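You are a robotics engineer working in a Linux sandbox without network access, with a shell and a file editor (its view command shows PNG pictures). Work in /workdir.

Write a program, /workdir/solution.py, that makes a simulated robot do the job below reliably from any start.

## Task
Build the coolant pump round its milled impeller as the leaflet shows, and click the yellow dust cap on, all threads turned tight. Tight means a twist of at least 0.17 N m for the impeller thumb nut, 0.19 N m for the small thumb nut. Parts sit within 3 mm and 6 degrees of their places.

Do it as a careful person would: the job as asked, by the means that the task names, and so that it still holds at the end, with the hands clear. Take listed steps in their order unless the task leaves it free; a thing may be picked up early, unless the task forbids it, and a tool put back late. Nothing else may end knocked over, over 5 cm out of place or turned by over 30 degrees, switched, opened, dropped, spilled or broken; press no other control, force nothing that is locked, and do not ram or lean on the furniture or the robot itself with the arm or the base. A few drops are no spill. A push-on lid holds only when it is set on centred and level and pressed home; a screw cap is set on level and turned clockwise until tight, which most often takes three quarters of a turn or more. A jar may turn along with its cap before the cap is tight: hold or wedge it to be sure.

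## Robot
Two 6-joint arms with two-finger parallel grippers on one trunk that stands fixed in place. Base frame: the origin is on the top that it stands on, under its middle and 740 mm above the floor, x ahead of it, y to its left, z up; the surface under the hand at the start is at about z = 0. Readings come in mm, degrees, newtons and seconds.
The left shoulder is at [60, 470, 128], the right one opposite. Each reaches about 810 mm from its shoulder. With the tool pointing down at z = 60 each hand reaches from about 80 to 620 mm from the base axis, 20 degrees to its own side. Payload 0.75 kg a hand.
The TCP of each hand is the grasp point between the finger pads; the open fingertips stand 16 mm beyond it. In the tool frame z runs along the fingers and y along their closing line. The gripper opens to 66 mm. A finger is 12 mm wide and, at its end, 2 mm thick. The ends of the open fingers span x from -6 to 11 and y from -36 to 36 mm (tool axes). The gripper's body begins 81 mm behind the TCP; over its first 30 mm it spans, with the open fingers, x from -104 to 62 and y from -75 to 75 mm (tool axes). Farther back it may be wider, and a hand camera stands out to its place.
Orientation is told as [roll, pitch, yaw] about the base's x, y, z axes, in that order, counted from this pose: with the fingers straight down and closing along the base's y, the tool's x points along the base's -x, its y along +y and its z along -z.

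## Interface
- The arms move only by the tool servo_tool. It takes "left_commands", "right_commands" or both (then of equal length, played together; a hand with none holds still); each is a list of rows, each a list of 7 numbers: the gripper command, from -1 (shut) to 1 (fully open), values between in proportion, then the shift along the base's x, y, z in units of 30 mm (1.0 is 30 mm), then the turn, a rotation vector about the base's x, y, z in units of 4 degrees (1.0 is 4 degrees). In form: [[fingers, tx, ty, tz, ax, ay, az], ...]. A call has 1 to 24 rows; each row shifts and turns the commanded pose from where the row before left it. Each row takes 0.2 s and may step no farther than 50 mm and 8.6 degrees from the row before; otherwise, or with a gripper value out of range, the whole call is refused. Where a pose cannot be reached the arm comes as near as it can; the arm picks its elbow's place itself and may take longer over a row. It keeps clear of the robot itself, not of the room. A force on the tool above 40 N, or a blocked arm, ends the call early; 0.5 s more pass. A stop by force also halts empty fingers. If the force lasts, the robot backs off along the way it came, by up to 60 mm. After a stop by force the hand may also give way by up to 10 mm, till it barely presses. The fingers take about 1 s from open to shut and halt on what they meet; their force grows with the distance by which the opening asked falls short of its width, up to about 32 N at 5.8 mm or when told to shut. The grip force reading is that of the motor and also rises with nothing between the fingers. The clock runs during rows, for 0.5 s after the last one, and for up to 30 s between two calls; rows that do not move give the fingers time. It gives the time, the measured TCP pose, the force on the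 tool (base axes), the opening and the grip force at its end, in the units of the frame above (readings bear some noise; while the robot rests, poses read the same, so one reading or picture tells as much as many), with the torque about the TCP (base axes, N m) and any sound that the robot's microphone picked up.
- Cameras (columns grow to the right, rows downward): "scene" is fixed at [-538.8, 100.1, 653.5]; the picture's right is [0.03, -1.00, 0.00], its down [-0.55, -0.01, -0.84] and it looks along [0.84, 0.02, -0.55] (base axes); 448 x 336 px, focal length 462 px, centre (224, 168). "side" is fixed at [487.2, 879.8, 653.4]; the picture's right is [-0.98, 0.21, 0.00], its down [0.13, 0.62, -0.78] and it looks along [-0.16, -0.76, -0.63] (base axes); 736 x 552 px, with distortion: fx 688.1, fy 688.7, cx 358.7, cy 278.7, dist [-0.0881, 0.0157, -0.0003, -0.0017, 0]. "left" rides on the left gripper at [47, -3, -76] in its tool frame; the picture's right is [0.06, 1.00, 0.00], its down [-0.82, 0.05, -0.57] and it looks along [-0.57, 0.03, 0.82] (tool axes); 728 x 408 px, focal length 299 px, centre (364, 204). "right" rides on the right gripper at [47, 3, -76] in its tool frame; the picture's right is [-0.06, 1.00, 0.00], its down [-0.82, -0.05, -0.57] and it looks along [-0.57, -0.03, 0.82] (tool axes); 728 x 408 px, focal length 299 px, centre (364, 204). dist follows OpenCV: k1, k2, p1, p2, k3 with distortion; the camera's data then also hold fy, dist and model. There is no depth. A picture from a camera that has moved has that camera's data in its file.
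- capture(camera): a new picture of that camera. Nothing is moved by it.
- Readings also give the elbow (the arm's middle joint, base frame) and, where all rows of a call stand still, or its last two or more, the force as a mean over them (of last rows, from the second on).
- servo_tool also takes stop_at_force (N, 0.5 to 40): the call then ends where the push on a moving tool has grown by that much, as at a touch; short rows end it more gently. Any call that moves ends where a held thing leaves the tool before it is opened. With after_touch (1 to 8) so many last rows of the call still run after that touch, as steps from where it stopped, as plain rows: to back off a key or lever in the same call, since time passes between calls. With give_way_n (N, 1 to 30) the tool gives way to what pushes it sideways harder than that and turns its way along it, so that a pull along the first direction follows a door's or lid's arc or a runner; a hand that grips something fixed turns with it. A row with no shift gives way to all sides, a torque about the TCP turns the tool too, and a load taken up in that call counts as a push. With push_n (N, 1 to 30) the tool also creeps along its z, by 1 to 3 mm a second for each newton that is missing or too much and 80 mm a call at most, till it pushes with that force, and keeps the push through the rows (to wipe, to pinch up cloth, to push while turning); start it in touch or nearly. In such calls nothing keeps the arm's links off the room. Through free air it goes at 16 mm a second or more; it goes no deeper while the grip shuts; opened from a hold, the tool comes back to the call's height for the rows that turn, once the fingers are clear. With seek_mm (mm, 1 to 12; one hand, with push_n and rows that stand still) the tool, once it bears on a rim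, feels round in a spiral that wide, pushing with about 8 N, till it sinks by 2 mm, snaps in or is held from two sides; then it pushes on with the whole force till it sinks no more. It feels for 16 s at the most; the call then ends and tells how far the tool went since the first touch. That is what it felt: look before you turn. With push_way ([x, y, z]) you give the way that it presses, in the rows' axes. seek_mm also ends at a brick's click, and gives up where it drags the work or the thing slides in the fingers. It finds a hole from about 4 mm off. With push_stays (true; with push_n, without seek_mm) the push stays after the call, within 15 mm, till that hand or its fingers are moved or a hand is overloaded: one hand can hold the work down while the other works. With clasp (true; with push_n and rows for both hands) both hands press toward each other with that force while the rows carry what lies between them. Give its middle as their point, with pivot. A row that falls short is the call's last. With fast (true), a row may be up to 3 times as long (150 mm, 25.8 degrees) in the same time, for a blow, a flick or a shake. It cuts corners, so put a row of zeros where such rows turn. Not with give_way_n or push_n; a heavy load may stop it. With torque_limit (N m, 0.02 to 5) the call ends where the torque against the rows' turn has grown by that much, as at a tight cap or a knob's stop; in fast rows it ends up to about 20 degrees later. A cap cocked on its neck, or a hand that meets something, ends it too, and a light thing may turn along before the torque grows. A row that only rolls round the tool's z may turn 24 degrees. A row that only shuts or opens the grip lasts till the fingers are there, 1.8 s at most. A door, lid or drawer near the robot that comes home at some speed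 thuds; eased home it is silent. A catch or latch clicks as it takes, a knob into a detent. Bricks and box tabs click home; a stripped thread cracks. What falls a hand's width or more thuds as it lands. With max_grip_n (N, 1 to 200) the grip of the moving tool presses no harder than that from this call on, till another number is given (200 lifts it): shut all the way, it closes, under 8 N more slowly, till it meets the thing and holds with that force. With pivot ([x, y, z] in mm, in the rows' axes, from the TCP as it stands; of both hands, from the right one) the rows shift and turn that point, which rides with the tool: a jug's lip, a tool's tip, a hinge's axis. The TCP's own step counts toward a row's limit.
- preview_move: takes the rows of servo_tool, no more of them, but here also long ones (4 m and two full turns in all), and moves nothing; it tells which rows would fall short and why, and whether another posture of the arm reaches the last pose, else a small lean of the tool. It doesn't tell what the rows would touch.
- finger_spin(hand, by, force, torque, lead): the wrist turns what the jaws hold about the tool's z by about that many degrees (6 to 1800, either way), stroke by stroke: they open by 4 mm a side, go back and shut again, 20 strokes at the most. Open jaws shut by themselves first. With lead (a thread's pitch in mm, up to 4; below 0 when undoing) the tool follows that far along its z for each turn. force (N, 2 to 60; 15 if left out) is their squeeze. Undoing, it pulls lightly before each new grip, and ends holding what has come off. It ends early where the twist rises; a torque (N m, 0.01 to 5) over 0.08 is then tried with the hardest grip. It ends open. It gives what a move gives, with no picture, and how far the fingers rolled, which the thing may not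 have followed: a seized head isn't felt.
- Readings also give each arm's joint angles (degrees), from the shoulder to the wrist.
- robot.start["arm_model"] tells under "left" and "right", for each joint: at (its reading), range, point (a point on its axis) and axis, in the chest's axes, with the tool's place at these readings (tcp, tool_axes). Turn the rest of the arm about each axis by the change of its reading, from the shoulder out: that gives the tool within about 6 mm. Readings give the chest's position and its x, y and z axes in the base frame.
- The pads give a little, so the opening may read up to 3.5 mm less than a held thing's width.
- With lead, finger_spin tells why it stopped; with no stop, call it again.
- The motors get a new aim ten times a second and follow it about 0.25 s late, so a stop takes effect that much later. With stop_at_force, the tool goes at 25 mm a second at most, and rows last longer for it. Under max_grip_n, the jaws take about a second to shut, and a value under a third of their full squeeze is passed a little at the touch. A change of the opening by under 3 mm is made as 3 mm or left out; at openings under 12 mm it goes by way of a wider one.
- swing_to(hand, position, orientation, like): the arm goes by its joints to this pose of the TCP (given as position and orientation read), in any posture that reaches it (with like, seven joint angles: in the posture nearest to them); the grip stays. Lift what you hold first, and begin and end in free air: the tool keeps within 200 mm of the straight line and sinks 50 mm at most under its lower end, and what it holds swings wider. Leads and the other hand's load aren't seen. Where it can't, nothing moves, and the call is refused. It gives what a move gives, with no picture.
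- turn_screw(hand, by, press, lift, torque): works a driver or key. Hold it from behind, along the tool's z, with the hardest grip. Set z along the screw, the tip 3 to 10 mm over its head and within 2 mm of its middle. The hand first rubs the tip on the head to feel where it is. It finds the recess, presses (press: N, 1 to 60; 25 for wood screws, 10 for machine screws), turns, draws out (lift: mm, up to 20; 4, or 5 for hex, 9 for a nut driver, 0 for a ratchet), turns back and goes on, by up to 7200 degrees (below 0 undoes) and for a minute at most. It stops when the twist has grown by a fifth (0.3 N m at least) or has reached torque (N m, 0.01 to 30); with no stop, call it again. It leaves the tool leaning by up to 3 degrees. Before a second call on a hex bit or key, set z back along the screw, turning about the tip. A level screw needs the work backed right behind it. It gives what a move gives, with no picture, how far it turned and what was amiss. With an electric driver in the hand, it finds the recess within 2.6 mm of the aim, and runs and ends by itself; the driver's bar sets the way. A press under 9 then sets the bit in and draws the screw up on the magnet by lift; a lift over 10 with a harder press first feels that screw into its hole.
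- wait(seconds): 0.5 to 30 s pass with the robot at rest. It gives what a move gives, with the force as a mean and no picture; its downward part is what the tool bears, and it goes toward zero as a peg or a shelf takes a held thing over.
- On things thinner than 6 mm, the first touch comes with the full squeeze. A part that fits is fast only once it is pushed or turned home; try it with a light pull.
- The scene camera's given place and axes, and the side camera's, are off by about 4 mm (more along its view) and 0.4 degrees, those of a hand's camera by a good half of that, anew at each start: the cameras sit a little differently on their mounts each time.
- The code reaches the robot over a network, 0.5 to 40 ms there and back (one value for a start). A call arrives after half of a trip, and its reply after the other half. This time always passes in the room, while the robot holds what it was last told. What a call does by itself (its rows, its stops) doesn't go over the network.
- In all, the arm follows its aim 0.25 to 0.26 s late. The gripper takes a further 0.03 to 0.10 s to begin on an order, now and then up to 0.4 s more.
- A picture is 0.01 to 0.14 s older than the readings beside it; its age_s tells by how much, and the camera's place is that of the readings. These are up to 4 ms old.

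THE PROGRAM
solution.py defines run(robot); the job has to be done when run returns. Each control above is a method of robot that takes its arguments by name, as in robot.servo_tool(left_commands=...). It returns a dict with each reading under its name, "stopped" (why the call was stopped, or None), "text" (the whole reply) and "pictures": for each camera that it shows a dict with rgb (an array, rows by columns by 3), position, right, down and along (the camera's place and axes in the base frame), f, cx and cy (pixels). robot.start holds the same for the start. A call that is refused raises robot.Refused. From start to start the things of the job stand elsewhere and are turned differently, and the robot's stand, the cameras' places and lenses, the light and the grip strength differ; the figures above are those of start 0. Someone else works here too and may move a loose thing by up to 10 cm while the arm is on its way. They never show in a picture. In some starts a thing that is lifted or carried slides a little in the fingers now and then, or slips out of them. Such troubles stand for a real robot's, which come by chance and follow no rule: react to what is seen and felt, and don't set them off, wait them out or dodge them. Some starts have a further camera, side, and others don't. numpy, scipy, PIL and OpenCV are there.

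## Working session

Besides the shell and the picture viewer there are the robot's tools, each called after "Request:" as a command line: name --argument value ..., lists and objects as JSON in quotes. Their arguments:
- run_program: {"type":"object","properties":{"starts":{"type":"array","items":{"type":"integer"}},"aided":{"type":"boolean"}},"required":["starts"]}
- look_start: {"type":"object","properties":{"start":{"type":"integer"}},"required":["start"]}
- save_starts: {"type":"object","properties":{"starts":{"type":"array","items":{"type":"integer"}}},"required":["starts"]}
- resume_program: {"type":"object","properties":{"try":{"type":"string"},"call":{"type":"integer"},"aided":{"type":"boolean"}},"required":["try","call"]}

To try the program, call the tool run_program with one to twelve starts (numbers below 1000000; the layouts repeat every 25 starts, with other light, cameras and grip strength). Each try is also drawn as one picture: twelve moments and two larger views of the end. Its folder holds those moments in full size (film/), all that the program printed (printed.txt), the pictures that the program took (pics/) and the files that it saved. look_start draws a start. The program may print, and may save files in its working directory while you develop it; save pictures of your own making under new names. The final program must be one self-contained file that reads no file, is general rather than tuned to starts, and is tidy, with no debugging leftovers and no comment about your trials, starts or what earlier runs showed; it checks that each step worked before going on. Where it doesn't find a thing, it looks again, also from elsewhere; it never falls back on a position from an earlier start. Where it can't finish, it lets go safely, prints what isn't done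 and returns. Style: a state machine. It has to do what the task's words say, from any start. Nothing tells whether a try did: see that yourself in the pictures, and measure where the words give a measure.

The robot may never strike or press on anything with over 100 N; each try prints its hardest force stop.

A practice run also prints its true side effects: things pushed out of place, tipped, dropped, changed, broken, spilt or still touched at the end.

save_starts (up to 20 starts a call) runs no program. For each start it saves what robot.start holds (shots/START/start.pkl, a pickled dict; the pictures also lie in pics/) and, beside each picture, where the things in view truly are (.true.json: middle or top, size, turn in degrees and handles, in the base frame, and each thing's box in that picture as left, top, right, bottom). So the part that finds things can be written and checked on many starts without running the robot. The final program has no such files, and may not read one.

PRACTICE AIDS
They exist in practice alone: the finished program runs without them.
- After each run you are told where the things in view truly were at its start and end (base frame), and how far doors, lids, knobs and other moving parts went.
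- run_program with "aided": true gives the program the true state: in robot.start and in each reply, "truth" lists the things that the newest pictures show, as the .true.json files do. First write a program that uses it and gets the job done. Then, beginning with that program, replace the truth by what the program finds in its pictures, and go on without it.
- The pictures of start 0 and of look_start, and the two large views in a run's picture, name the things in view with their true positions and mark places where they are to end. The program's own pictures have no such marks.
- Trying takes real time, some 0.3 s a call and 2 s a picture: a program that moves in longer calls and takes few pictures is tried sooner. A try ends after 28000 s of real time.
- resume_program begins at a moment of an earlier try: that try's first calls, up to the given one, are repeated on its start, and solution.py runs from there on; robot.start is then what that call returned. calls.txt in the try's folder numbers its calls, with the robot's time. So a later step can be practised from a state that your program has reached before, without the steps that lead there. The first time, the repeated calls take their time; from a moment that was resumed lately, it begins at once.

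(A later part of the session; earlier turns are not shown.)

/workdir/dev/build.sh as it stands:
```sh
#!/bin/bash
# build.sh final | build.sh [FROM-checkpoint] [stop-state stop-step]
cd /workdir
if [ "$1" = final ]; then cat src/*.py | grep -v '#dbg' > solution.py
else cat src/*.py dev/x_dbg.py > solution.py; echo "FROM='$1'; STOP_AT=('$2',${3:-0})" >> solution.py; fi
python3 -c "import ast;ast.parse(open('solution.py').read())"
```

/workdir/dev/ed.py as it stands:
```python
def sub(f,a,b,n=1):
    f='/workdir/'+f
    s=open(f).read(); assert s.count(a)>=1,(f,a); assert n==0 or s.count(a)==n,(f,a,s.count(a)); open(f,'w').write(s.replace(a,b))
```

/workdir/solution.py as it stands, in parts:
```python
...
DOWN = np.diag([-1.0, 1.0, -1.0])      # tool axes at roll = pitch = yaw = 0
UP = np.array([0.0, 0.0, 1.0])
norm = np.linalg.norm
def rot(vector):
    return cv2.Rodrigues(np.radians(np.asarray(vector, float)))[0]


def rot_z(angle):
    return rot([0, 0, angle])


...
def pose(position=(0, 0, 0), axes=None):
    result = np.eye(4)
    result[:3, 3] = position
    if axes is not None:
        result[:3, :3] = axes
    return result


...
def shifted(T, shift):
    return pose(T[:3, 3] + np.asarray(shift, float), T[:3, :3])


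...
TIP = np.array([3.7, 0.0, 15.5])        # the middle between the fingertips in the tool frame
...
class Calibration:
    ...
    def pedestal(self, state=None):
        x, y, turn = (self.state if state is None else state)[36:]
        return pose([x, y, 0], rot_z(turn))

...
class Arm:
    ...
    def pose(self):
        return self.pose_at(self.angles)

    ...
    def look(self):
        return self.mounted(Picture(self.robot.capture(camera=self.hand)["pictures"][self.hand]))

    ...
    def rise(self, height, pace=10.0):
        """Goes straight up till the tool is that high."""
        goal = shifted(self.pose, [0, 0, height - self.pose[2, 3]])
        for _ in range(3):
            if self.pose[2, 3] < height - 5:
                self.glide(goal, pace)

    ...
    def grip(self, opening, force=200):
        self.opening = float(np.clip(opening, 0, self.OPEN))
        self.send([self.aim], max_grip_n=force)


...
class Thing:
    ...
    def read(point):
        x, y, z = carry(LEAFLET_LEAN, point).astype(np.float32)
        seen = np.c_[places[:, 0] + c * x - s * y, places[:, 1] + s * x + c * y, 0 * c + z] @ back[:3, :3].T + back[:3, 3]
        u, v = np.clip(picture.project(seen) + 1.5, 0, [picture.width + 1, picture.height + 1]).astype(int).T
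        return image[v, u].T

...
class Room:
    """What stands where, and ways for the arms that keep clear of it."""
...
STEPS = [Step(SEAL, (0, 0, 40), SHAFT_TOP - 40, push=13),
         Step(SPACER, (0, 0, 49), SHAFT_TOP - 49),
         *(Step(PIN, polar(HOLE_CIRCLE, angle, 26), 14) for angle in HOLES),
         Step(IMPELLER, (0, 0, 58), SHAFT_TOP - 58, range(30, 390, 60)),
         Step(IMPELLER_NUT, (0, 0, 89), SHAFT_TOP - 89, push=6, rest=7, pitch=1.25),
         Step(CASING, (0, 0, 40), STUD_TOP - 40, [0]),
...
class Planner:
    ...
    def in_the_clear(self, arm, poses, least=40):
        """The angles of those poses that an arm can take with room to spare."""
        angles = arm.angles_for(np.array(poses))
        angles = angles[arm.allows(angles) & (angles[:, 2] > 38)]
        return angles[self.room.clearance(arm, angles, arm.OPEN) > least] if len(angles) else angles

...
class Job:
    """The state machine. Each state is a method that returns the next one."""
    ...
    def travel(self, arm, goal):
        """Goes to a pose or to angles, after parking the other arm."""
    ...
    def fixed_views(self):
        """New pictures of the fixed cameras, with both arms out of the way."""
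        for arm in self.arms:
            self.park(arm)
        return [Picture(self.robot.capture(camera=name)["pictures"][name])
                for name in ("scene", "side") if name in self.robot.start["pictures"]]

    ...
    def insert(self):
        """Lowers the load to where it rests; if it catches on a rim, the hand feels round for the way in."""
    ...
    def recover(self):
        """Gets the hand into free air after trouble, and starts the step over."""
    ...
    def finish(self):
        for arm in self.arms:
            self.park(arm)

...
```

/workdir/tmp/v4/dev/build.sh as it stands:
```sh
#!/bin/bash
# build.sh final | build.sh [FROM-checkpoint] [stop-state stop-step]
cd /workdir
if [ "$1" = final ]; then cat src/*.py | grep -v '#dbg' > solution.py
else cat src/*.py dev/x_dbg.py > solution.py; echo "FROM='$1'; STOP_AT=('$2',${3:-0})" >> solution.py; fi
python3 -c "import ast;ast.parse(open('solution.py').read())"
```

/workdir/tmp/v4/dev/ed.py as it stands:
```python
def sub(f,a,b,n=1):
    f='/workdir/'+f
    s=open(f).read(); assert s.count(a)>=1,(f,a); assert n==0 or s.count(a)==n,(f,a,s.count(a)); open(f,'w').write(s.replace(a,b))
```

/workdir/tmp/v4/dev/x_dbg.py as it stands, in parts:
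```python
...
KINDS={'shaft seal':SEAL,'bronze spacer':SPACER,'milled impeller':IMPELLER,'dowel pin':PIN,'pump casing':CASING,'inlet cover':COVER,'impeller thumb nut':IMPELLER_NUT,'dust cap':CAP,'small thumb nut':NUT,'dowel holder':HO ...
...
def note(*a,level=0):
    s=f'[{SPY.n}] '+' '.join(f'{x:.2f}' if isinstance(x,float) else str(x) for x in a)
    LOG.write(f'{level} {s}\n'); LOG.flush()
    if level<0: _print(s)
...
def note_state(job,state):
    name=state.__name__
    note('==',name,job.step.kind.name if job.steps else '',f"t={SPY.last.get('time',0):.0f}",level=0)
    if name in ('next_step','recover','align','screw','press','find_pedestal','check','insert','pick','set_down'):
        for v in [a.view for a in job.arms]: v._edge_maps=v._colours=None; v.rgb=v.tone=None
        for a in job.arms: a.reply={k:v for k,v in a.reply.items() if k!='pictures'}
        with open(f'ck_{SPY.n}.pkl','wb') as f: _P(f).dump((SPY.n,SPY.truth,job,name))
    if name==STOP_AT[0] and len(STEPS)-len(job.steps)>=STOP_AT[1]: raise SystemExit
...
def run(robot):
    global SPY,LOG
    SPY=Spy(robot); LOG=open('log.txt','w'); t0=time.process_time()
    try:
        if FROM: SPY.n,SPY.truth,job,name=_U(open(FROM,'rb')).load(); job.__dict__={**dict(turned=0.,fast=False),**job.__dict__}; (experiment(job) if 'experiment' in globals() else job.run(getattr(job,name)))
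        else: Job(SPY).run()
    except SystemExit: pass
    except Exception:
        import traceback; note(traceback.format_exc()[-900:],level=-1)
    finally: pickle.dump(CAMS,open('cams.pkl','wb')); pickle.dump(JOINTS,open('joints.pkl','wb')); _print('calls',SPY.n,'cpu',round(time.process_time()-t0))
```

```bash
cd /workdir && grep -H "slipped\|Giving" runs/*/log.txt | cut -c1-170; for r in runs/0{18,19,20,26}*; do echo -n "$r: "; grep -c "load share" $r/log.txt; done | head -40; ls runs/026_start320 | grep -v ck_
```

```text
runs/018_start16/log.txt:-1 [443] Giving up: lining up the inlet cover has failed 10 times
runs/018_start2/log.txt:-1 [534] Giving up: finding the dowel pin has failed 6 times
runs/018_start23/log.txt:-1 [298] Giving up: finding the dowel pin has failed 6 times
runs/019_start103/log.txt:-1 [245] Trouble: the impeller thumb nut has slipped out of the fingers
runs/019_start103/log.txt:-1 [700] Giving up: finding the small thumb nut has failed 6 times
runs/020_start205/log.txt:-1 [692] Giving up: getting over trouble has failed 6 times
runs/020_start214/log.txt:-1 [283] Trouble: the impeller thumb nut has slipped out of the fingers
runs/020_start217/log.txt:-1 [269] Trouble: the impeller thumb nut has slipped out of the fingers
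runs/020_start217/log.txt:-1 [377] Trouble: the casing has slipped out of the fingers
runs/020_start218/log.txt:-1 [733] Giving up: getting over trouble has failed 6 times
runs/025_start217/log.txt:-1 [269] Trouble: the impeller thumb nut has slipped out of the fingers
runs/026_start319/log.txt:-1 [312] Giving up: seating the dowel pin has failed 4 times
runs/026_start320/log.txt:-1 [106] Trouble: the bronze spacer has slipped out of the fingers
runs/026_start320/log.txt:-1 [730] Trouble: the small thumb nut has slipped out of the fingers
runs/026_start320/log.txt:-1 [988] Giving up: finding the small thumb nut has failed 6 times
runs/026_start321/log.txt:-1 [456] Trouble: the inlet cover has slipped out of the fingers
runs/018_start0: 50
runs/018_start16: 41
runs/018_start2: 19
runs/018_start23: 16
runs/019_start103: 50
runs/019_start104: 50
runs/019_start109: 63
runs/019_start110: 51
runs/019_start116: 54
runs/019_start123: 55
runs/020_start201: 55
runs/020_start202: 55
runs/020_start205: 43
runs/020_start207: 58
runs/020_start208: 4
runs/020_start211: 56
runs/020_start212: 57
runs/020_start213: 54
runs/020_start214: 24
runs/020_start215: 4
runs/020_start217: 64
runs/020_start218: 41
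runs/026_start300: 50
runs/026_start303: 51
runs/026_start305: 53
runs/026_start308: 52
runs/026_start314: 48
runs/026_start315: 55
runs/026_start318: 51
runs/026_start319: 17
runs/026_start320: 49
runs/026_start321: 56
runs/026_start322: 53
runs/026_start324: 53
calls.txt
cams.pkl
film
film.png
joints.pkl
log.txt
pics
printed.txt
solution.py
```

```bash
cd /workdir && grep -H "^0 .* load share" runs/0{19,20,26}*/log.txt | cut -c1-150 | head -70
```

```text
runs/019_start103/log.txt:0 [403]   load share 0.69 [-0.4  0.3 -3.9  0.5  0.6  7.5] w 34.30
runs/019_start104/log.txt:0 [204]   load share 0.80 [-0.2  0.2 -2.8  1.   0.7  0.5] w 18.20
runs/019_start104/log.txt:0 [375]   load share 0.83 [ 0.1 -0.  -3.  -0.1 -0.1 -2.9] w 34.20
runs/019_start104/log.txt:0 [386]   load share 0.79 [ 2.5  2.9  4.6  1.3 -3.1  0.1] w 34.40
runs/019_start104/log.txt:0 [581]   load share 0.81 [-0.2 -0.3 -2.2 -2.6  2.7  0. ] w 23.20
runs/019_start109/log.txt:0 [768]   load share 0.81 [ 0.  -0.2 -0.6 -2.9  0.3  0.1] w 40.20
runs/019_start116/log.txt:0 [84]   load share 0.87 [-1.1  1.7  3.5 -1.  -1.  -0. ] w 19.80
runs/019_start116/log.txt:0 [135]   load share 0.69 [ 1.8 -4.  -1.3 -2.8 -1.3  0.2] w 6.70
runs/019_start123/log.txt:0 [391]   load share 0.88 [ 0.  -0.  -3.9 -0.1  0.1  4.3] w 34.20
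runs/020_start201/log.txt:0 [38]   load share 0.49 [ 0.   0.  -0.2 -0.1 -0.1  0. ] w 26.70
runs/020_start201/log.txt:0 [125]   load share 0.00 [ 0.  0. -0.  0. -0. -0.] w 6.80
runs/020_start201/log.txt:0 [176]   load share 0.00 [ 0.  0. -0. -0. -0. -0.] w 6.80
runs/020_start202/log.txt:0 [130]   load share 0.84 [ 1.5  2.   1.1  1.8 -0.8 -1. ] w 6.50
runs/020_start202/log.txt:0 [133]   load share 0.82 [-1.9 -2.   0.2 -3.2  2.8 -1.4] w 6.50
runs/020_start202/log.txt:0 [187]   load share 0.86 [ 0.9  0.6  1.6  2.7 -2.9  1.1] w 6.50
runs/020_start205/log.txt:0 [126]   load share 0.00 [-0.  0.  0. -0.  0.  0.] w 6.80
runs/020_start207/log.txt:0 [38]   load share 0.47 [-0.3  0.2  0.  -0.2 -0.3  0. ] w 26.90
runs/020_start207/log.txt:0 [90]   load share 0.76 [ 0.1  2.   3.6 -2.  -0.4 -0.3] w 20.70
runs/020_start207/log.txt:0 [175]   load share 0.78 [-1.7 -2.2  1.4 -2.   1.8 -0.8] w 6.60
runs/020_start207/log.txt:0 [178]   load share 0.79 [ 1.5  2.   0.2  3.2 -2.4 -1.2] w 6.60
runs/020_start207/log.txt:0 [282]   load share 0.37 [ 0.2 -0.2  0.2 -0.1 -0.   0. ] w 21.10
runs/020_start211/log.txt:0 [131]   load share 0.00 [-0.  0.  0. -0.  0.  0.] w 6.50
runs/020_start211/log.txt:0 [168]   load share 0.00 [0. 0. 0. 0. 0. 0.] w 6.70
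runs/020_start212/log.txt:0 [128]   load share 0.00 [ 0.  0.  0.  0. -0.  0.] w 6.50
runs/020_start212/log.txt:0 [168]   load share 0.85 [-2.6 -1.   1.5 -1.3  3.  -1.3] w 6.70
runs/020_start212/log.txt:0 [171]   load share 0.83 [ 1.7  0.9  2.1  2.4 -5.8  0.9] w 6.70
runs/020_start212/log.txt:0 [214]   load share 0.66 [-0.1  0.3 -6.3  1.7  0.6 -0.1] w 18.10
runs/020_start212/log.txt:0 [424]   load share 0.75 [-0.1 -0.2 -1.4 -0.4  0.1  3. ] w 34.20
runs/020_start213/log.txt:0 [169]   load share 0.00 [-0. -0. -0.  0. -0. -0.] w 6.80
runs/020_start214/log.txt:0 [143]   load share 0.00 [-0. -0.  0.  0. -0.  0.] w 6.80
runs/020_start214/log.txt:0 [193]   load share 0.00 [-0. -0.  0.  0. -0.  0.] w 6.80
runs/020_start217/log.txt:0 [403]   load share 0.07 [-0.1  0.2  0.1  0.  -0.1 -0.1] w 7.00
runs/020_start217/log.txt:0 [410]   load share 0.85 [ 1.1  0.3 -9.4  0.3 -2.   3.1] w 7.00
runs/020_start217/log.txt:0 [415]   load share 0.87 [ 1.3  1.7 -2.   2.4 -1.9 -0. ] w 7.00
runs/020_start218/log.txt:0 [126]   load share 0.00 [-0. -0.  0. -0.  0. -0.] w 6.80
runs/026_start300/log.txt:0 [452]   load share 0.80 [-0.   0.1 -6.1 -0.2 -0.2  0.1] w 33.40
runs/026_start303/log.txt:0 [49]   load share 0.48 [-0.2  0.  -0.2 -0.1 -0.   0. ] w 26.80
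runs/026_start303/log.txt:0 [142]   load share 0.00 [-0.  0. -0. -0. -0. -0.] w 6.60
runs/026_start303/log.txt:0 [269]   load share 0.50 [ 0.1  0.1  0.3 -0.1 -0.2 -0. ] w 20.60
runs/026_start305/log.txt:0 [160]   load share 0.00 [-0. -0.  0. -0.  0.  0.] w 6.80
runs/026_start305/log.txt:0 [200]   load share 0.00 [-0. -0.  0. -0. -0. -0.] w 6.80
runs/026_start305/log.txt:0 [248]   load share 0.65 [-0.   0.2 -4.5  0.5  0.4 -1.3] w 18.40
runs/026_start314/log.txt:0 [154]   load share 0.00 [ 0.  0.  0.  0. -0. -0.] w 6.80
runs/026_start314/log.txt:0 [197]   load share 0.00 [ 0.  0.  0. -0.  0. -0.] w 6.80
runs/026_start314/log.txt:0 [252]   load share 0.71 [ 0.2  0.3 -4.   1.2 -0.7 -0. ] w 18.20
runs/026_start314/log.txt:0 [390]   load share 0.84 [-0.3  0.3 -5.7  0.4  0.4  0.3] w 8.40
runs/026_start315/log.txt:0 [229]   load share 0.79 [-1.7  2.   1.   1.7  1.3 -1.7] w 6.50
runs/026_start315/log.txt:0 [232]   load share 0.81 [ 0.9 -1.1  1.6 -3.1 -3.   1.1] w 6.50
runs/026_start315/log.txt:0 [460]   load share 0.68 [ 0.1  0.  -5.2  0.4  0.2  0.2] w 33.50
runs/026_start318/log.txt:0 [139]   load share 0.00 [-0.  0.  0.  0. -0. -0.] w 6.70
runs/026_start319/log.txt:0 [197]   load share 0.88 [-1.7 -2.1  1.3 -2.2  1.1 -1.2] w 6.50
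runs/026_start319/log.txt:0 [200]   load share 0.94 [ 3.   2.9 -1.3  2.7 -2.5 -0.3] w 6.50
runs/026_start319/log.txt:0 [232]   load share 0.22 [ 0.1 -0.1 -0.   0.1  0.   0. ] w 6.60
runs/026_start321/log.txt:0 [155]   load share 0.00 [-0.  0.  0. -0. -0.  0.] w 6.40
runs/026_start321/log.txt:0 [194]   load share 0.00 [-0.  0.  0.  0. -0. -0.] w 6.70
runs/026_start321/log.txt:0 [221]   load share 0.82 [-1.  -1.7 -0.5 -3.2  1.4  0.5] w 6.70
runs/026_start321/log.txt:0 [858]   load share 0.86 [ 0.  -0.  -5.3 -0.1  0.  -0.2] w 40.30
runs/026_start322/log.txt:0 [187]   load share 0.00 [ 0.  0. -0. -0. -0. -0.] w 6.80
runs/026_start324/log.txt:0 [193]   load share 0.00 [ 0. -0. -0.  0. -0. -0.] w 6.80
runs/026_start324/log.txt:0 [583]   load share 0.75 [-0.4  0.5 -4.1  3.4  3.2 -0.2] w 23.20
```

```bash
cd /workdir && for x in "019_start103 245" "020_start214 283" "020_start217 269" "020_start217 377" "026_start320 106" "026_start320 730" "026_start321 456"; do set -- $x; echo "== $1 $2"; head -1 runs/$1/calls.txt | cut -c1-100 >/dev/null; awk -v n=$2 '$1+0>=n-7 && $1+0<=n' runs/$1/calls.txt | cut -c1-130; W=170 dev/lg $1 1 | awk -v n=$2 '{k=$1; gsub(/[\[\]]/,"",k); if (k+0>=n-1 && k+0<=n+22) print}' | head -14; done
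```

```text
== 019_start103 245
238 254.0 s capture
239 255.2 s servo_tool
240 256.5 s servo_tool
241 257.6 s servo_tool
242 258.4 s servo_tool
243 259.7 s servo_tool
244 259.7 s capture
245 262.0 s servo_tool
[244]   load share 0.47 [ 0.1  0.   0.1 -0.2 -0.  -0. ] w 20.60
[245]   stopped: stopped in row 7 (left hand): the held thing left the tool; the commanded pose is now the measured one
[245] Trouble: the impeller thumb nut has slipped out of the fingers
[245] == recover impeller thumb nut t=262
[247] == find impeller thumb nut t=265
[247] == search impeller thumb nut t=265
[251]   sees casing-casing 424,179 0.84/0.3, inlet-cover 231,-249 0.70/0.3, impeller-nut 392,332 0.56/0.3, dust-cap -41,-148 0.41/0.3
[251]   sees dowel-holder 144,-116 0.82/0.6, casing-casing 427,176 0.77/0.5, small-nut 24,-219 0.84/0.7, small-nut 157,92 0.80/0.6, dust-cap -45,-160 0.75/0.7, inlet-cove
[251] == find impeller thumb nut t=0
[251] == approach impeller thumb nut t=0
[251]  plan left lean 0 direct True cost 3 [-23.5  13.8 114.5   1.1  52.1  -4. ] [395.2 327.5  -0.4]
[253]   sees impeller-nut 395,327 0.54/1.8
[253]  plan left lean 0 direct True cost -1 [-23.5  14.  114.5   1.1  51.8  -4. ] [395.2 327.2  -2.3]
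[254] == pick impeller thumb nut t=0
== 020_start214 283
276 290.5 s servo_tool
277 291.3 s servo_tool
278 292.4 s servo_tool
279 292.4 s capture
280 296.2 s servo_tool
281 297.4 s servo_tool
282 297.4 s capture
283 302.1 s servo_tool
[282]   load share 0.65 [-0.  -0.1  0.2 -0.  -0.1 -0. ] w 20.90
[282] == align impeller thumb nut t=0
[282]   overview [ 99.3 123.1  90.4  84.8  95.4  87.4  78.6  80.8]
[283]   stopped: stopped in row 5 (right hand): the held thing left the tool; the commanded pose is now the measured one
[283] Trouble: the impeller thumb nut has slipped out of the fingers
[283] == recover impeller thumb nut t=302
[286] == carry_on impeller thumb nut t=305
[286] == check impeller thumb nut t=305
[287]   pedestal True share 0.69 n 175 [ 0.4 -0.7 -1.3 -0.5  0.1  0.1]
[287]  CHECK impeller thumb nut share 0.16 n 35 [ 0.3 -0.3  0.2  0.3  0.2  0. ] seat 0.16 others 0.22
[289]   pedestal True share 0.82 n 201 [ 0.6 -2.6 -0.3 -0.2  0.3  0.4]
[289]  CHECK impeller thumb nut share 0.38 n 49 [-0.7  0.5  1.6  0.1 -0.5 -0. ] seat 0.26 others 0.23
[291]   pedestal True share 0.80 n 203 [-1.8  2.1 -0.6 -0.2  0.2 -0.3]
[291]  CHECK impeller thumb nut share 0.40 n 49 [-0.8 -1.3  1.1 -0.2  0.6 -0. ] seat 0.24 others 0.26
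== 020_start217 269
262 269.4 s capture
263 270.6 s servo_tool
264 271.9 s servo_tool
265 273.0 s servo_tool
266 273.7 s servo_tool
267 274.8 s servo_tool
268 274.8 s capture
269 279.3 s servo_tool
[268]   load share 0.64 [-0.1  0.3 -0.  -0.4  0.1 -0. ] w 20.70
[269]   stopped: stopped in row 4 (left hand): the held thing left the tool; the commanded pose is now the measured one
[269] Trouble: the impeller thumb nut has slipped out of the fingers
[269] == recover impeller thumb nut t=279
[272] == carry_on impeller thumb nut t=284
[272] == find impeller thumb nut t=284
[272] == search impeller thumb nut t=284
[275]   sees dowel-holder 144,-146 0.86/0.4, casing-casing 163,322 0.80/0.3, small-nut 43,-180 0.89/0.4, small-nut -63,-59 0.86/0.4, small-nut 60,-107 0.85/0.4, inlet-cov
[275]   sees casing-casing 161,323 0.91/0.5, dowel-holder 142,-149 0.90/0.7, inlet-cover 260,-89 0.83/0.6, dust-cap 157,16 0.85/0.6, small-nut -66,-61 0.80/0.7, small-nut
[275] == find impeller thumb nut t=0
[275] == approach impeller thumb nut t=0
[275]  plan left lean 0 direct True cost 3 [-70.7   3.  130.8   3.2  47.9   2.4] [161.4 197.2  -0.7]
[278]   sees dust-cap 162,14 0.95/1.1, impeller-nut 166,195 0.72/1.8
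[278]  plan left lean 0 direct True cost -1 [-70.1   3.5 130.    3.2  48.1   3.1] [165.8 194.8  -0.5]
== 020_start217 377
370 426.9 s servo_tool
371 428.0 s servo_tool
372 428.7 s servo_tool
373 429.6 s servo_tool
374 430.7 s servo_tool
375 430.7 s capture
376 431.9 s servo_tool
377 433.8 s servo_tool
[377]   stopped: stopped in row 3 (left hand): the held thing left the tool; the commanded pose is now the measured one
[377] Trouble: the casing has slipped out of the fingers
[377] == recover casing t=434
[380] == carry_on casing t=437
[380] == find casing t=437
[380] == search casing t=437
[383]   sees dowel-holder 144,-146 0.86/0.4, casing-casing 192,305 0.80/0.3, small-nut 43,-180 0.88/0.4, small-nut -63,-59 0.86/0.4, small-nut 60,-107 0.85/0.4, inlet-cov
[383]   sees casing-casing 190,305 0.90/0.5, dowel-holder 142,-149 0.90/0.7, inlet-cover 260,-89 0.83/0.6, dust-cap 157,16 0.83/0.6, small-nut -66,-61 0.80/0.7, small-nut
[383] == find casing t=0
[383] == approach casing t=0
[383]  plan left lean 0 direct True cost 11 [-45.5 -19.3 149.1   3.2  51.7 -47.6] [190.1 305.2  -6. ]
[386]   sees casing-casing 192,299 0.81/1.3
[386]  plan left lean 0 direct True cost 7 [-46.5 -19.  147.6   3.2  52.9 -48.8] [191.8 299.   -0.8]
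[387] == pick casing t=0
== 026_start320 106
99 103.5 s servo_tool
100 104.5 s servo_tool
101 105.2 s servo_tool
102 105.9 s servo_tool
103 107.0 s servo_tool
104 107.0 s capture
105 108.2 s servo_tool
106 110.0 s servo_tool
[106]   stopped: stopped in row 4 (left hand): the held thing left the tool; the commanded pose is now the measured one
[106] Trouble: the bronze spacer has slipped out of the fingers
[106] == recover bronze spacer t=110
[109] == carry_on bronze spacer t=114
[109] == find bronze spacer t=114
[109] == search bronze spacer t=114
[113]   sees inlet-cover 182,-35 0.83/0.4, casing-casing 521,189 0.78/0.3, small-nut 121,180 0.83/0.3, small-nut 151,-183 0.83/0.4, impeller-impeller 504,385 0.68/0.3, sm
[113]   sees dowel-holder 51,-125 0.90/0.5, casing-casing 530,185 0.80/0.4, small-nut 161,-187 0.88/0.5, small-nut 130,176 0.87/0.5, small-nut 286,270 0.85/0.5, small-nut
[117]   sees casing-casing 524,187 0.87/0.7, impeller-impeller 508,384 0.91/0.9, small-nut 281,274 0.84/1.1, bronze-spacer 431,303 0.82/0.9
[117] == find bronze spacer t=0
[117] == approach bronze spacer t=0
[117]  plan left lean 0 direct True cost 4 [-23.5  20.9 103.3  -1.7  56.9   6.9] [430.8 302.8  -1.4]
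[120]   sees casing-casing 524,188 0.85/1.3, bronze-spacer 430,303 0.82/2.0
[120]  plan left lean 0 direct True cost 1 [-23.5  20.6 103.6  -1.7  56.9   6.9] [429.5 303.5  -0.2]
== 026_start320 730
723 806.6 s servo_tool
724 807.7 s servo_tool
725 808.5 s servo_tool
726 809.2 s servo_tool
727 810.3 s servo_tool
728 810.3 s capture
729 811.7 s servo_tool
730 813.4 s servo_tool
[730]   stopped: stopped in row 4 (left hand): the held thing left the tool; the commanded pose is now the measured one
[730] Trouble: the small thumb nut has slipped out of the fingers
[730] == recover small thumb nut t=813
[733] == carry_on small thumb nut t=817
[733] == find small thumb nut t=817
[733] == search small thumb nut t=817
[737]   sees small-nut 279,268 0.61/0.3, shaft-seal 305,733 0.37/0.3
[737]   sees dowel-holder 52,-123 0.91/0.5, dust-cap 117,-245 0.65/0.5, small-nut 287,262 0.51/0.5
[737] == find small thumb nut t=0
[737] == approach small thumb nut t=0
[737]  plan left lean 0 direct True cost 2 [-41.6   4.4 127.   -1.6  49.8   3.8] [287.4 262.5  -0. ]
[741]   sees 
[741] == find small thumb nut t=0
[741] == search small thumb nut t=0
== 026_start321 456
449 495.8 s servo_tool
450 497.1 s servo_tool
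451 498.1 s servo_tool
452 498.8 s servo_tool
453 500.0 s servo_tool
454 500.0 s capture
455 501.2 s servo_tool
456 503.0 s servo_tool
[456]   stopped: stopped in row 4 (right hand): the held thing left the tool; the commanded pose is now the measured one
[456] Trouble: the inlet cover has slipped out of the fingers
[456] == recover inlet cover t=503
[459] == carry_on inlet cover t=506
[459] == find inlet cover t=506
[459] == search inlet cover t=506
[463]   sees dowel-holder 69,-289 0.85/0.3, inlet-cover 176,-191 0.69/0.3, small-nut 106,-21 0.80/0.3, small-nut 287,166 0.75/0.3, impeller-nut 19,216 0.51/0.3
[463]   sees dowel-holder 64,-296 0.84/0.5, inlet-cover 175,-195 0.78/0.5, small-nut 103,-25 0.85/0.5, dust-cap -145,-140 0.80/0.6, small-nut 286,163 0.81/0.5, small-nut 
[463] == find inlet cover t=0
[463] == approach inlet cover t=0
[463]  plan right lean 8 direct True cost 6 [ 67.1   6.8 121.2   1.   59.1   8. ] [ 175.2 -194.8   -3.4]
[467]   sees inlet-cover 174,-198 0.89/1.4
[467]  plan right lean 8 direct True cost 2 [ 67.1   6.  121.7   1.   59.5   8.1] [ 173.8 -197.6   -0.1]
[468] == pick inlet cover t=0
```

```bash
cd /workdir && for r in runs/0{20,26}*; do echo -n "$(basename $r):$(ls $r/pics | grep -c side.png) "; done; echo; python3 - <<'E'
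import sys; sys.path.insert(0,'dev')
from ed import sub
sub('dev/x_dbg.py',"else: Job(SPY).run()","else: experiment(Job(SPY)) if 'experiment' in globals() else Job(SPY).run()")
E
cat > tmp/x_drop.py <<'E'

def until(job,state,names):
    while state.__name__ not in names:
        note_state(job,state); state=state()
    return state
def experiment(job):
    until(job,job.set_up,('find',))
    rng=np.random.default_rng(int(abs(job.pedestal.T[0,3])*10))
    wild=rng.random()<0.6
    spots=[]
    for i in (2,3,8,9,10,5,1,0,11,4):
        job.steps=[STEPS[i]]; job.last_place=job.seat=None; job.tries.clear()
        obs=job.room.observe
        def observe(p,obs=obs):
            seen=obs(p); keep=lambda t: t.in_holder or t.kind is not STEPS[i].kind or all(norm(t.T[:2,3]-s)>25 for s in spots)
            job.room.things=[t for t in job.room.things if keep(t)]
            return [t for t in seen if keep(t)]
        job.room.observe=observe
        try:
            until(job,job.find,('align','set_down'))
            arm=job.arm; kind=STEPS[i].kind
            lean=0 if i in (2,3,8) else rng.choice([-1,1])*rng.uniform(30,50) if i in (9,5,1) else rng.choice([-1,1])*rng.uniform(45,60)
            if lean:
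                c=arm.pose@pose(TIP)
                goals=[shifted(c,UP*rng.uniform(20,50))@pose(axes=rot([lean*np.cos(a),lean*np.sin(a),0]))@pose(-TIP) for a in rng.uniform(0,6.3,12)]
                ok=job.planner.in_the_clear(arm,goals,10)
                if len(ok): job.travel(arm,ok[0])
            note('DROP',kind.name,lean,arm.pose[:3,3])
            arm.load=None; arm.grip(66); job.robot.wait(seconds=3)
            arm.rise(170)
            P=job.fixed_views()
            ts=[t for t in SPY.truth if KINDS.get(t['name']) is kind]
            t=min(ts,key=lambda t:norm(np.array(t['centre'][:2])-job.last_place[:2])+1000*any(norm(np.array(t['centre'][:2])-s)<3 for s in spots))
            note('FELL',t); c=np.array(t['centre']); spots.append(c[:2])
            for h,n in ((150,1),(70,2)):
                for a in job.arms[::1 if arm is job.arms[0] else -1]:
                    ok=job.planner.in_the_clear(a,[pose([*c[:2],h],rot_z(x)@DOWN@rot([0,l,0]))@pose([0,0,0]) for x,l in zip(rng.uniform(0,360,14),rng.uniform(-10,10,14))],15)
                    if len(ok): break
                for g in ok[:n]:
                    job.travel(a,g); a.look()
        except (Trouble,GiveUp,job.robot.Refused) as e:
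            note('FAILED',e); job.recover()
        del job.room.observe
    job.steps=list(STEPS); job.last_place=job.seat=None
    job.finish(); job.fixed_views()
    note_state(job,job.next_step)
E
dev/build.sh; cat tmp/x_drop.py >> solution.py
```

```text
020_start201:2 020_start202:2 020_start205:2 020_start207:2 020_start208:2 020_start211:3 020_start212:2 020_start213:2 020_start214:6 020_start215:2 020_start217:4 020_start218:2 026_start300:2 026_start303:2 026_start305:3 026_start308:2 026_start314:2 026_start315:2 026_start318:2 026_start319:3 026_start320:10 026_start321:4 026_start322:2 026_start324:2 
```

```bash
cd /workdir && for d in shots/*; do echo -n "$(basename $d):$(ls $d/pics 2>/dev/null | grep -c 'side.png') "; done; echo; ls pics | head
```

```text
0:1 1:1 10:1 11:1 12:1 13:1 14:1 15:1 16:1 17:1 18:1 19:1 2:1 20:1 21:1 22:1 23:1 24:1 3:1 4:1 5:1 6:1 7:1 8:1 9:1 
```

Request:
run_program --starts '[0,4,14,16]' --aided true

```text
start 0: the program ran to its end; ended at 52 s after 39 calls; force stops 0; side effects: none; picture: runs/029_start0/film.png
truly, at the start (base frame, mm): shaft seal middle [609.0, 191.0, 5.0], turned 0.0 degrees; bronze spacer middle [145.0, 35.0, 5.0], turned -26.0 degrees; milled impeller middle [306.0, 442.0, 16.0], turned -29.0 degrees; dowel pin middle [172.0, -135.0, 24.0], turned -101.0 degrees; dowel pin middle [162.0, -184.0, 24.0], turned -101.0 degrees; pump casing middle [511.0, 108.0, 20.0], turned -141.0 degrees; inlet cover middle [289.0, -71.0, 19.0], turned -121.0 degrees; impeller thumb nut middle [406.0, 254.0, 11.0], turned -31.0 degrees; dust cap middle [64.0, -91.0, 7.0], turned 64.0 degrees; small thumb nut middle [72.0, 71.0, 8.0], turned 156.0 degrees; small thumb nut middle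 [150.0, 179.0, 8.0], turned -86.0 degrees; small thumb nut middle [51.0, 225.0, 8.0], turned 68.0 degrees; pump pedestal middle [276.0, 120.0, 51.0], turned -135.0 degrees; leaflet middle [548.0, -122.0, 133.0], turned -135.0 degrees; dowel holder middle [167.0, -160.0, 10.0], turned -101.0 degrees
truly, at the end (base frame, mm): shaft seal middle [609.0, 191.0, 5.0], turned 0.0 degrees; bronze spacer middle [145.0, 35.0, 5.0], turned -26.0 degrees; milled impeller middle [306.0, 442.0, 16.0], turned -29.0 degrees; dowel pin middle [172.0, -135.0, 24.0], turned -101.0 degrees; dowel pin middle [162.0, -184.0, 24.0], turned -101.0 degrees; pump casing middle [511.0, 108.0, 20.0], turned -141.0 degrees; inlet cover middle [289.0, -71.0, 19.0], turned -121.0 degrees; impeller thumb nut middle [406.0, 254.0, 11.0], turned -31.0 degrees; dust cap middle [64.0, -91.0, 7.0], turned 64.0 degrees; small thumb nut middle [72.0, 71.0, 8.0], turned 156.0 degrees; small thumb nut middle [150.0, 179.0, 8.0], turned -86.0 degrees; small thumb nut middle [51.0, 225.0, 8.0], turned 68.0 degrees; dowel holder middle [167.0, -160.0, 10.0], turned -101.0 degrees; pump pedestal middle [276.0, 120.0, 51.0], turned -135.0 degrees; leaflet middle [548.0, -122.0, 133.0], turned -135.0 degrees
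[39] Traceback (most recent call last):
  File "solution.py", line 2056, in run
    else: experiment(Job(SPY)) if 'experiment' in globals() else Job(SPY).run()
          ~~~~~~~~~~^^^^^^^^^^
  File "solution.py", line 2081, in experiment
    until(job,job.find,('align','set_down'))
    ~~~~~^^^^^^^^^^^^^^^^^^^^^^^^^^^^^^^^^^^
  File "solution.py", line 2065, in until
    note_state(job,state); state=state()
    ~~~~~~~~~~^^^^^^^^^^^
  File "solution.py", line 2045, in note_state
    with open(f'ck_{SPY.n}.pkl','wb') as f: _P(f).dump((SPY.n,SPY.truth,job,name))
                                            ~~~~~~~~~~^^^^^^^^^^^^^^^^^^^^^^^^^^^^
AttributeError: Can't get local object 'experiment.<locals>.observe'

calls 39 cpu 13

start 4: the program ran to its end; ended at 51 s after 39 calls; force stops 0; side effects: none; picture: runs/029_start4/film.png
truly, at the start (base frame, mm): shaft seal middle [69.0, 53.0, 5.0], turned -55.0 degrees; bronze spacer middle [287.0, 258.0, 5.0], turned -63.0 degrees; milled impeller middle [587.0, 138.0, 16.0], turned 118.0 degrees; dowel pin middle [62.0, -79.0, 24.0], turned -140.0 degrees; dowel pin middle [24.0, -111.0, 24.0], turned -140.0 degrees; pump casing middle [447.0, 217.0, 20.0], turned -64.0 degrees; inlet cover middle [210.0, -137.0, 19.0], turned 117.0 degrees; impeller thumb nut middle [177.0, 265.0, 11.0], turned 73.0 degrees; dust cap middle [75.0, -182.0, 7.0], turned -60.0 degrees; small thumb nut middle [252.0, 189.0, 8.0], turned -114.0 degrees; small thumb nut middle [273.0, -273.0, 8.0], turned 121.0 degrees; small thumb nut middle [122.0, 2.0, 8.0], turned 66.0 degrees; pump pedestal middle [276.0, 49.0, 51.0], turned -135.0 degrees; leaflet middle [572.0, -205.0, 133.0], turned -136.0 degrees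; dowel holder middle [43.0, -95.0, 10.0], turned -140.0 degrees
truly, at the end (base frame, mm): shaft seal middle [69.0, 53.0, 5.0], turned -55.0 degrees; bronze spacer middle [287.0, 258.0, 5.0], turned -63.0 degrees; milled impeller middle [587.0, 138.0, 16.0], turned 118.0 degrees; dowel pin middle [62.0, -79.0, 24.0], turned -140.0 degrees; dowel pin middle [24.0, -111.0, 24.0], turned -140.0 degrees; pump casing middle [447.0, 217.0, 20.0], turned -64.0 degrees; inlet cover middle [210.0, -137.0, 19.0], turned 117.0 degrees; impeller thumb nut middle [177.0, 265.0, 11.0], turned 73.0 degrees; dust cap middle [75.0, -182.0, 7.0], turned -60.0 degrees; small thumb nut middle [252.0, 189.0, 8.0], turned -114.0 degrees; small thumb nut middle [273.0, -273.0, 8.0], turned 121.0 degrees; small thumb nut middle [122.0, 2.0, 8.0], turned 66.0 degrees; dowel holder middle [43.0, -95.0, 10.0], turned -140.0 degrees; pump pedestal middle [276.0, 49.0, 51.0], turned -135.0 degrees; leaflet middle [572.0, -205.0, 133.0], turned -136.0 degrees
[39] Traceback (most recent call last):
  File "solution.py", line 2056, in run
    else: experiment(Job(SPY)) if 'experiment' in globals() else Job(SPY).run()
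          ~~~~~~~~~~^^^^^^^^^^
  File "solution.py", line 2081, in experiment
    until(job,job.find,('align','set_down'))
    ~~~~~^^^^^^^^^^^^^^^^^^^^^^^^^^^^^^^^^^^
  File "solution.py", line 2065, in until
    note_state(job,state); state=state()
    ~~~~~~~~~~^^^^^^^^^^^
  File "solution.py", line 2045, in note_state
    with open(f'ck_{SPY.n}.pkl','wb') as f: _P(f).dump((SPY.n,SPY.truth,job,name))
                                            ~~~~~~~~~~^^^^^^^^^^^^^^^^^^^^^^^^^^^^
AttributeError: Can't get local object 'experiment.<locals>.observe'

calls 39 cpu 13

start 14: the program ran to its end; ended at 50 s after 36 calls; force stops 0; side effects: none; picture: runs/029_start14/film.png
truly, at the start (base frame, mm): shaft seal middle [84.0, 21.0, 5.0], turned 111.0 degrees; bronze spacer middle [107.0, 183.0, 5.0], turned 159.0 degrees; milled impeller middle [330.0, 192.0, 16.0], turned 78.0 degrees; dowel pin middle [7.0, -196.0, 24.0], turned -100.0 degrees; dowel pin middle [-2.0, -245.0, 24.0], turned -100.0 degrees; pump casing middle [436.0, 81.0, 20.0], turned -7.0 degrees; inlet cover middle [181.0, -279.0, 19.0], turned 166.0 degrees; impeller thumb nut middle [332.0, -151.0, 11.0], turned -36.0 degrees; dust cap middle [59.0, -332.0, 7.0], turned 148.0 degrees; small thumb nut middle [236.0, 247.0, 8.0], turned 94.0 degrees; small thumb nut middle [-89.0, -153.0, 8.0], turned -49.0 degrees; small thumb nut middle [-106.0, -360.0, 8.0], turned 151.0 degrees; pump pedestal middle [205.0, -21.0, 51.0], turned -135.0 degrees; leaflet middle [573.0, -198.0, 133.0], turned -135.0 degrees; dowel holder middle [2.0, -220.0, 10.0], turned -100.0 degrees
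truly, at the end (base frame, mm): shaft seal middle [84.0, 21.0, 5.0], turned 111.0 degrees; bronze spacer middle [107.0, 183.0, 5.0], turned 159.0 degrees; milled impeller middle [330.0, 192.0, 16.0], turned 78.0 degrees; dowel pin middle [7.0, -196.0, 24.0], turned -100.0 degrees; dowel pin middle [-2.0, -245.0, 24.0], turned -100.0 degrees; pump casing middle [436.0, 81.0, 20.0], turned -7.0 degrees; inlet cover middle [181.0, -279.0, 19.0], turned 166.0 degrees; impeller thumb nut middle [332.0, -151.0, 11.0], turned -36.0 degrees; dust cap middle [59.0, -332.0, 7.0], turned 148.0 degrees; small thumb nut middle [236.0, 247.0, 8.0], turned 94.0 degrees; small thumb nut middle [-89.0, -153.0, 8.0], turned -49.0 degrees; small thumb nut middle [-106.0, -360.0, 8.0], turned 151.0 degrees; dowel holder middle [2.0, -220.0, 10.0], turned -100.0 degrees; pump pedestal middle [205.0, -21.0, 51.0], turned -135.0 degrees
[36] Traceback (most recent call last):
  File "solution.py", line 2056, in run
    else: experiment(Job(SPY)) if 'experiment' in globals() else Job(SPY).run()
          ~~~~~~~~~~^^^^^^^^^^
  File "solution.py", line 2081, in experiment
    until(job,job.find,('align','set_down'))
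    ~~~~~^^^^^^^^^^^^^^^^^^^^^^^^^^^^^^^^^^^
  File "solution.py", line 2065, in until
    note_state(job,state); state=state()
    ~~~~~~~~~~^^^^^^^^^^^
  File "solution.py", line 2045, in note_state
    with open(f'ck_{SPY.n}.pkl','wb') as f: _P(f).dump((SPY.n,SPY.truth,job,name))
                                            ~~~~~~~~~~^^^^^^^^^^^^^^^^^^^^^^^^^^^^
AttributeError: Can't get local object 'experiment.<locals>.observe'

calls 36 cpu 14

start 16: the program ran to its end; ended at 47 s after 36 calls; force stops 0; side effects: none; picture: runs/029_start16/film.png
truly, at the start (base frame, mm): shaft seal middle [194.0, 32.0, 5.0], turned -166.0 degrees; bronze spacer middle [185.0, 268.0, 5.0], turned 89.0 degrees; milled impeller middle [82.0, 170.0, 16.0], turned 0.0 degrees; dowel pin middle [219.0, -254.0, 24.0], turned -59.0 degrees; dowel pin middle [245.0, -296.0, 24.0], turned -59.0 degrees; pump casing middle [427.0, 337.0, 20.0], turned 101.0 degrees; inlet cover middle [247.0, -102.0, 19.0], turned 75.0 degrees; impeller thumb nut middle [514.0, 439.0, 11.0], turned -42.0 degrees; dust cap middle [381.0, -266.0, 7.0], turned 5.0 degrees; small thumb nut middle [125.0, 52.0, 8.0], turned 178.0 degrees; small thumb nut middle [483.0, 166.0, 8.0], turned 108.0 degrees; small thumb nut middle [411.0, -66.0, 8.0], turned 89.0 degrees; pump pedestal middle [310.0, 80.0, 51.0], turned -90.0 degrees; dowel holder middle [232.0, -275.0, 10.0], turned -59.0 degrees; leaflet middle [691.0, 93.0, 133.0], turned -90.0 degrees
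truly, at the end (base frame, mm): shaft seal middle [194.0, 32.0, 5.0], turned -166.0 degrees; bronze spacer middle [185.0, 268.0, 5.0], turned 89.0 degrees; milled impeller middle [82.0, 170.0, 16.0], turned 0.0 degrees; dowel pin middle [219.0, -254.0, 24.0], turned -59.0 degrees; dowel pin middle [245.0, -296.0, 24.0], turned -59.0 degrees; pump casing middle [427.0, 337.0, 20.0], turned 101.0 degrees; inlet cover middle [247.0, -102.0, 19.0], turned 75.0 degrees; impeller thumb nut middle [514.0, 439.0, 11.0], turned -42.0 degrees; dust cap middle [381.0, -266.0, 7.0], turned 5.0 degrees; small thumb nut middle [125.0, 52.0, 8.0], turned 178.0 degrees; small thumb nut middle [483.0, 166.0, 8.0], turned 108.0 degrees; small thumb nut middle [411.0, -66.0, 8.0], turned 89.0 degrees; dowel holder middle [232.0, -275.0, 10.0], turned -59.0 degrees; pump pedestal middle [310.0, 80.0, 51.0], turned -90.0 degrees
[36] Traceback (most recent call last):
  File "solution.py", line 2056, in run
    else: experiment(Job(SPY)) if 'experiment' in globals() else Job(SPY).run()
          ~~~~~~~~~~^^^^^^^^^^
  File "solution.py", line 2081, in experiment
    until(job,job.find,('align','set_down'))
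    ~~~~~^^^^^^^^^^^^^^^^^^^^^^^^^^^^^^^^^^^
  File "solution.py", line 2065, in until
    note_state(job,state); state=state()
    ~~~~~~~~~~^^^^^^^^^^^
  File "solution.py", line 2045, in note_state
    with open(f'ck_{SPY.n}.pkl','wb') as f: _P(f).dump((SPY.n,SPY.truth,job,name))
                                            ~~~~~~~~~~^^^^^^^^^^^^^^^^^^^^^^^^^^^^
AttributeError: Can't get local object 'experiment.<locals>.observe'

calls 36 cpu 13
```

```bash
cd /workdir && python3 - <<'E'
s=open('tmp/x_drop.py').read()
a=s.index("        obs=job.room.observe"); b=s.index("        try:\n")
s=s[:a]+'''        def observe(self,p):
            seen=obs(self,p); keep=lambda t: t.in_holder or t.kind is not STEPS[i].kind or all(norm(t.T[:2,3]-s)>25 for s in spots)
            job.room.things=[t for t in job.room.things if keep(t)]
            return [t for t in seen if keep(t)]
        Room.observe=observe
        job.room.things=[t for t in job.room.things if t.in_holder or t.kind is not STEPS[i].kind or all(norm(t.T[:2,3]-s)>25 for s in spots)]
'''+s[b:]
s=s.replace("    spots=[]\n","    spots=[]; obs=Room.observe\n").replace("        del job.room.observe\n","        Room.observe=obs\n")
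open('tmp/x_drop.py','w').write(s)
E
dev/build.sh; cat tmp/x_drop.py >> solution.py; python3 -c "import ast;ast.parse(open('/workdir/solution.py').read())"
```

```text
(no output)
```

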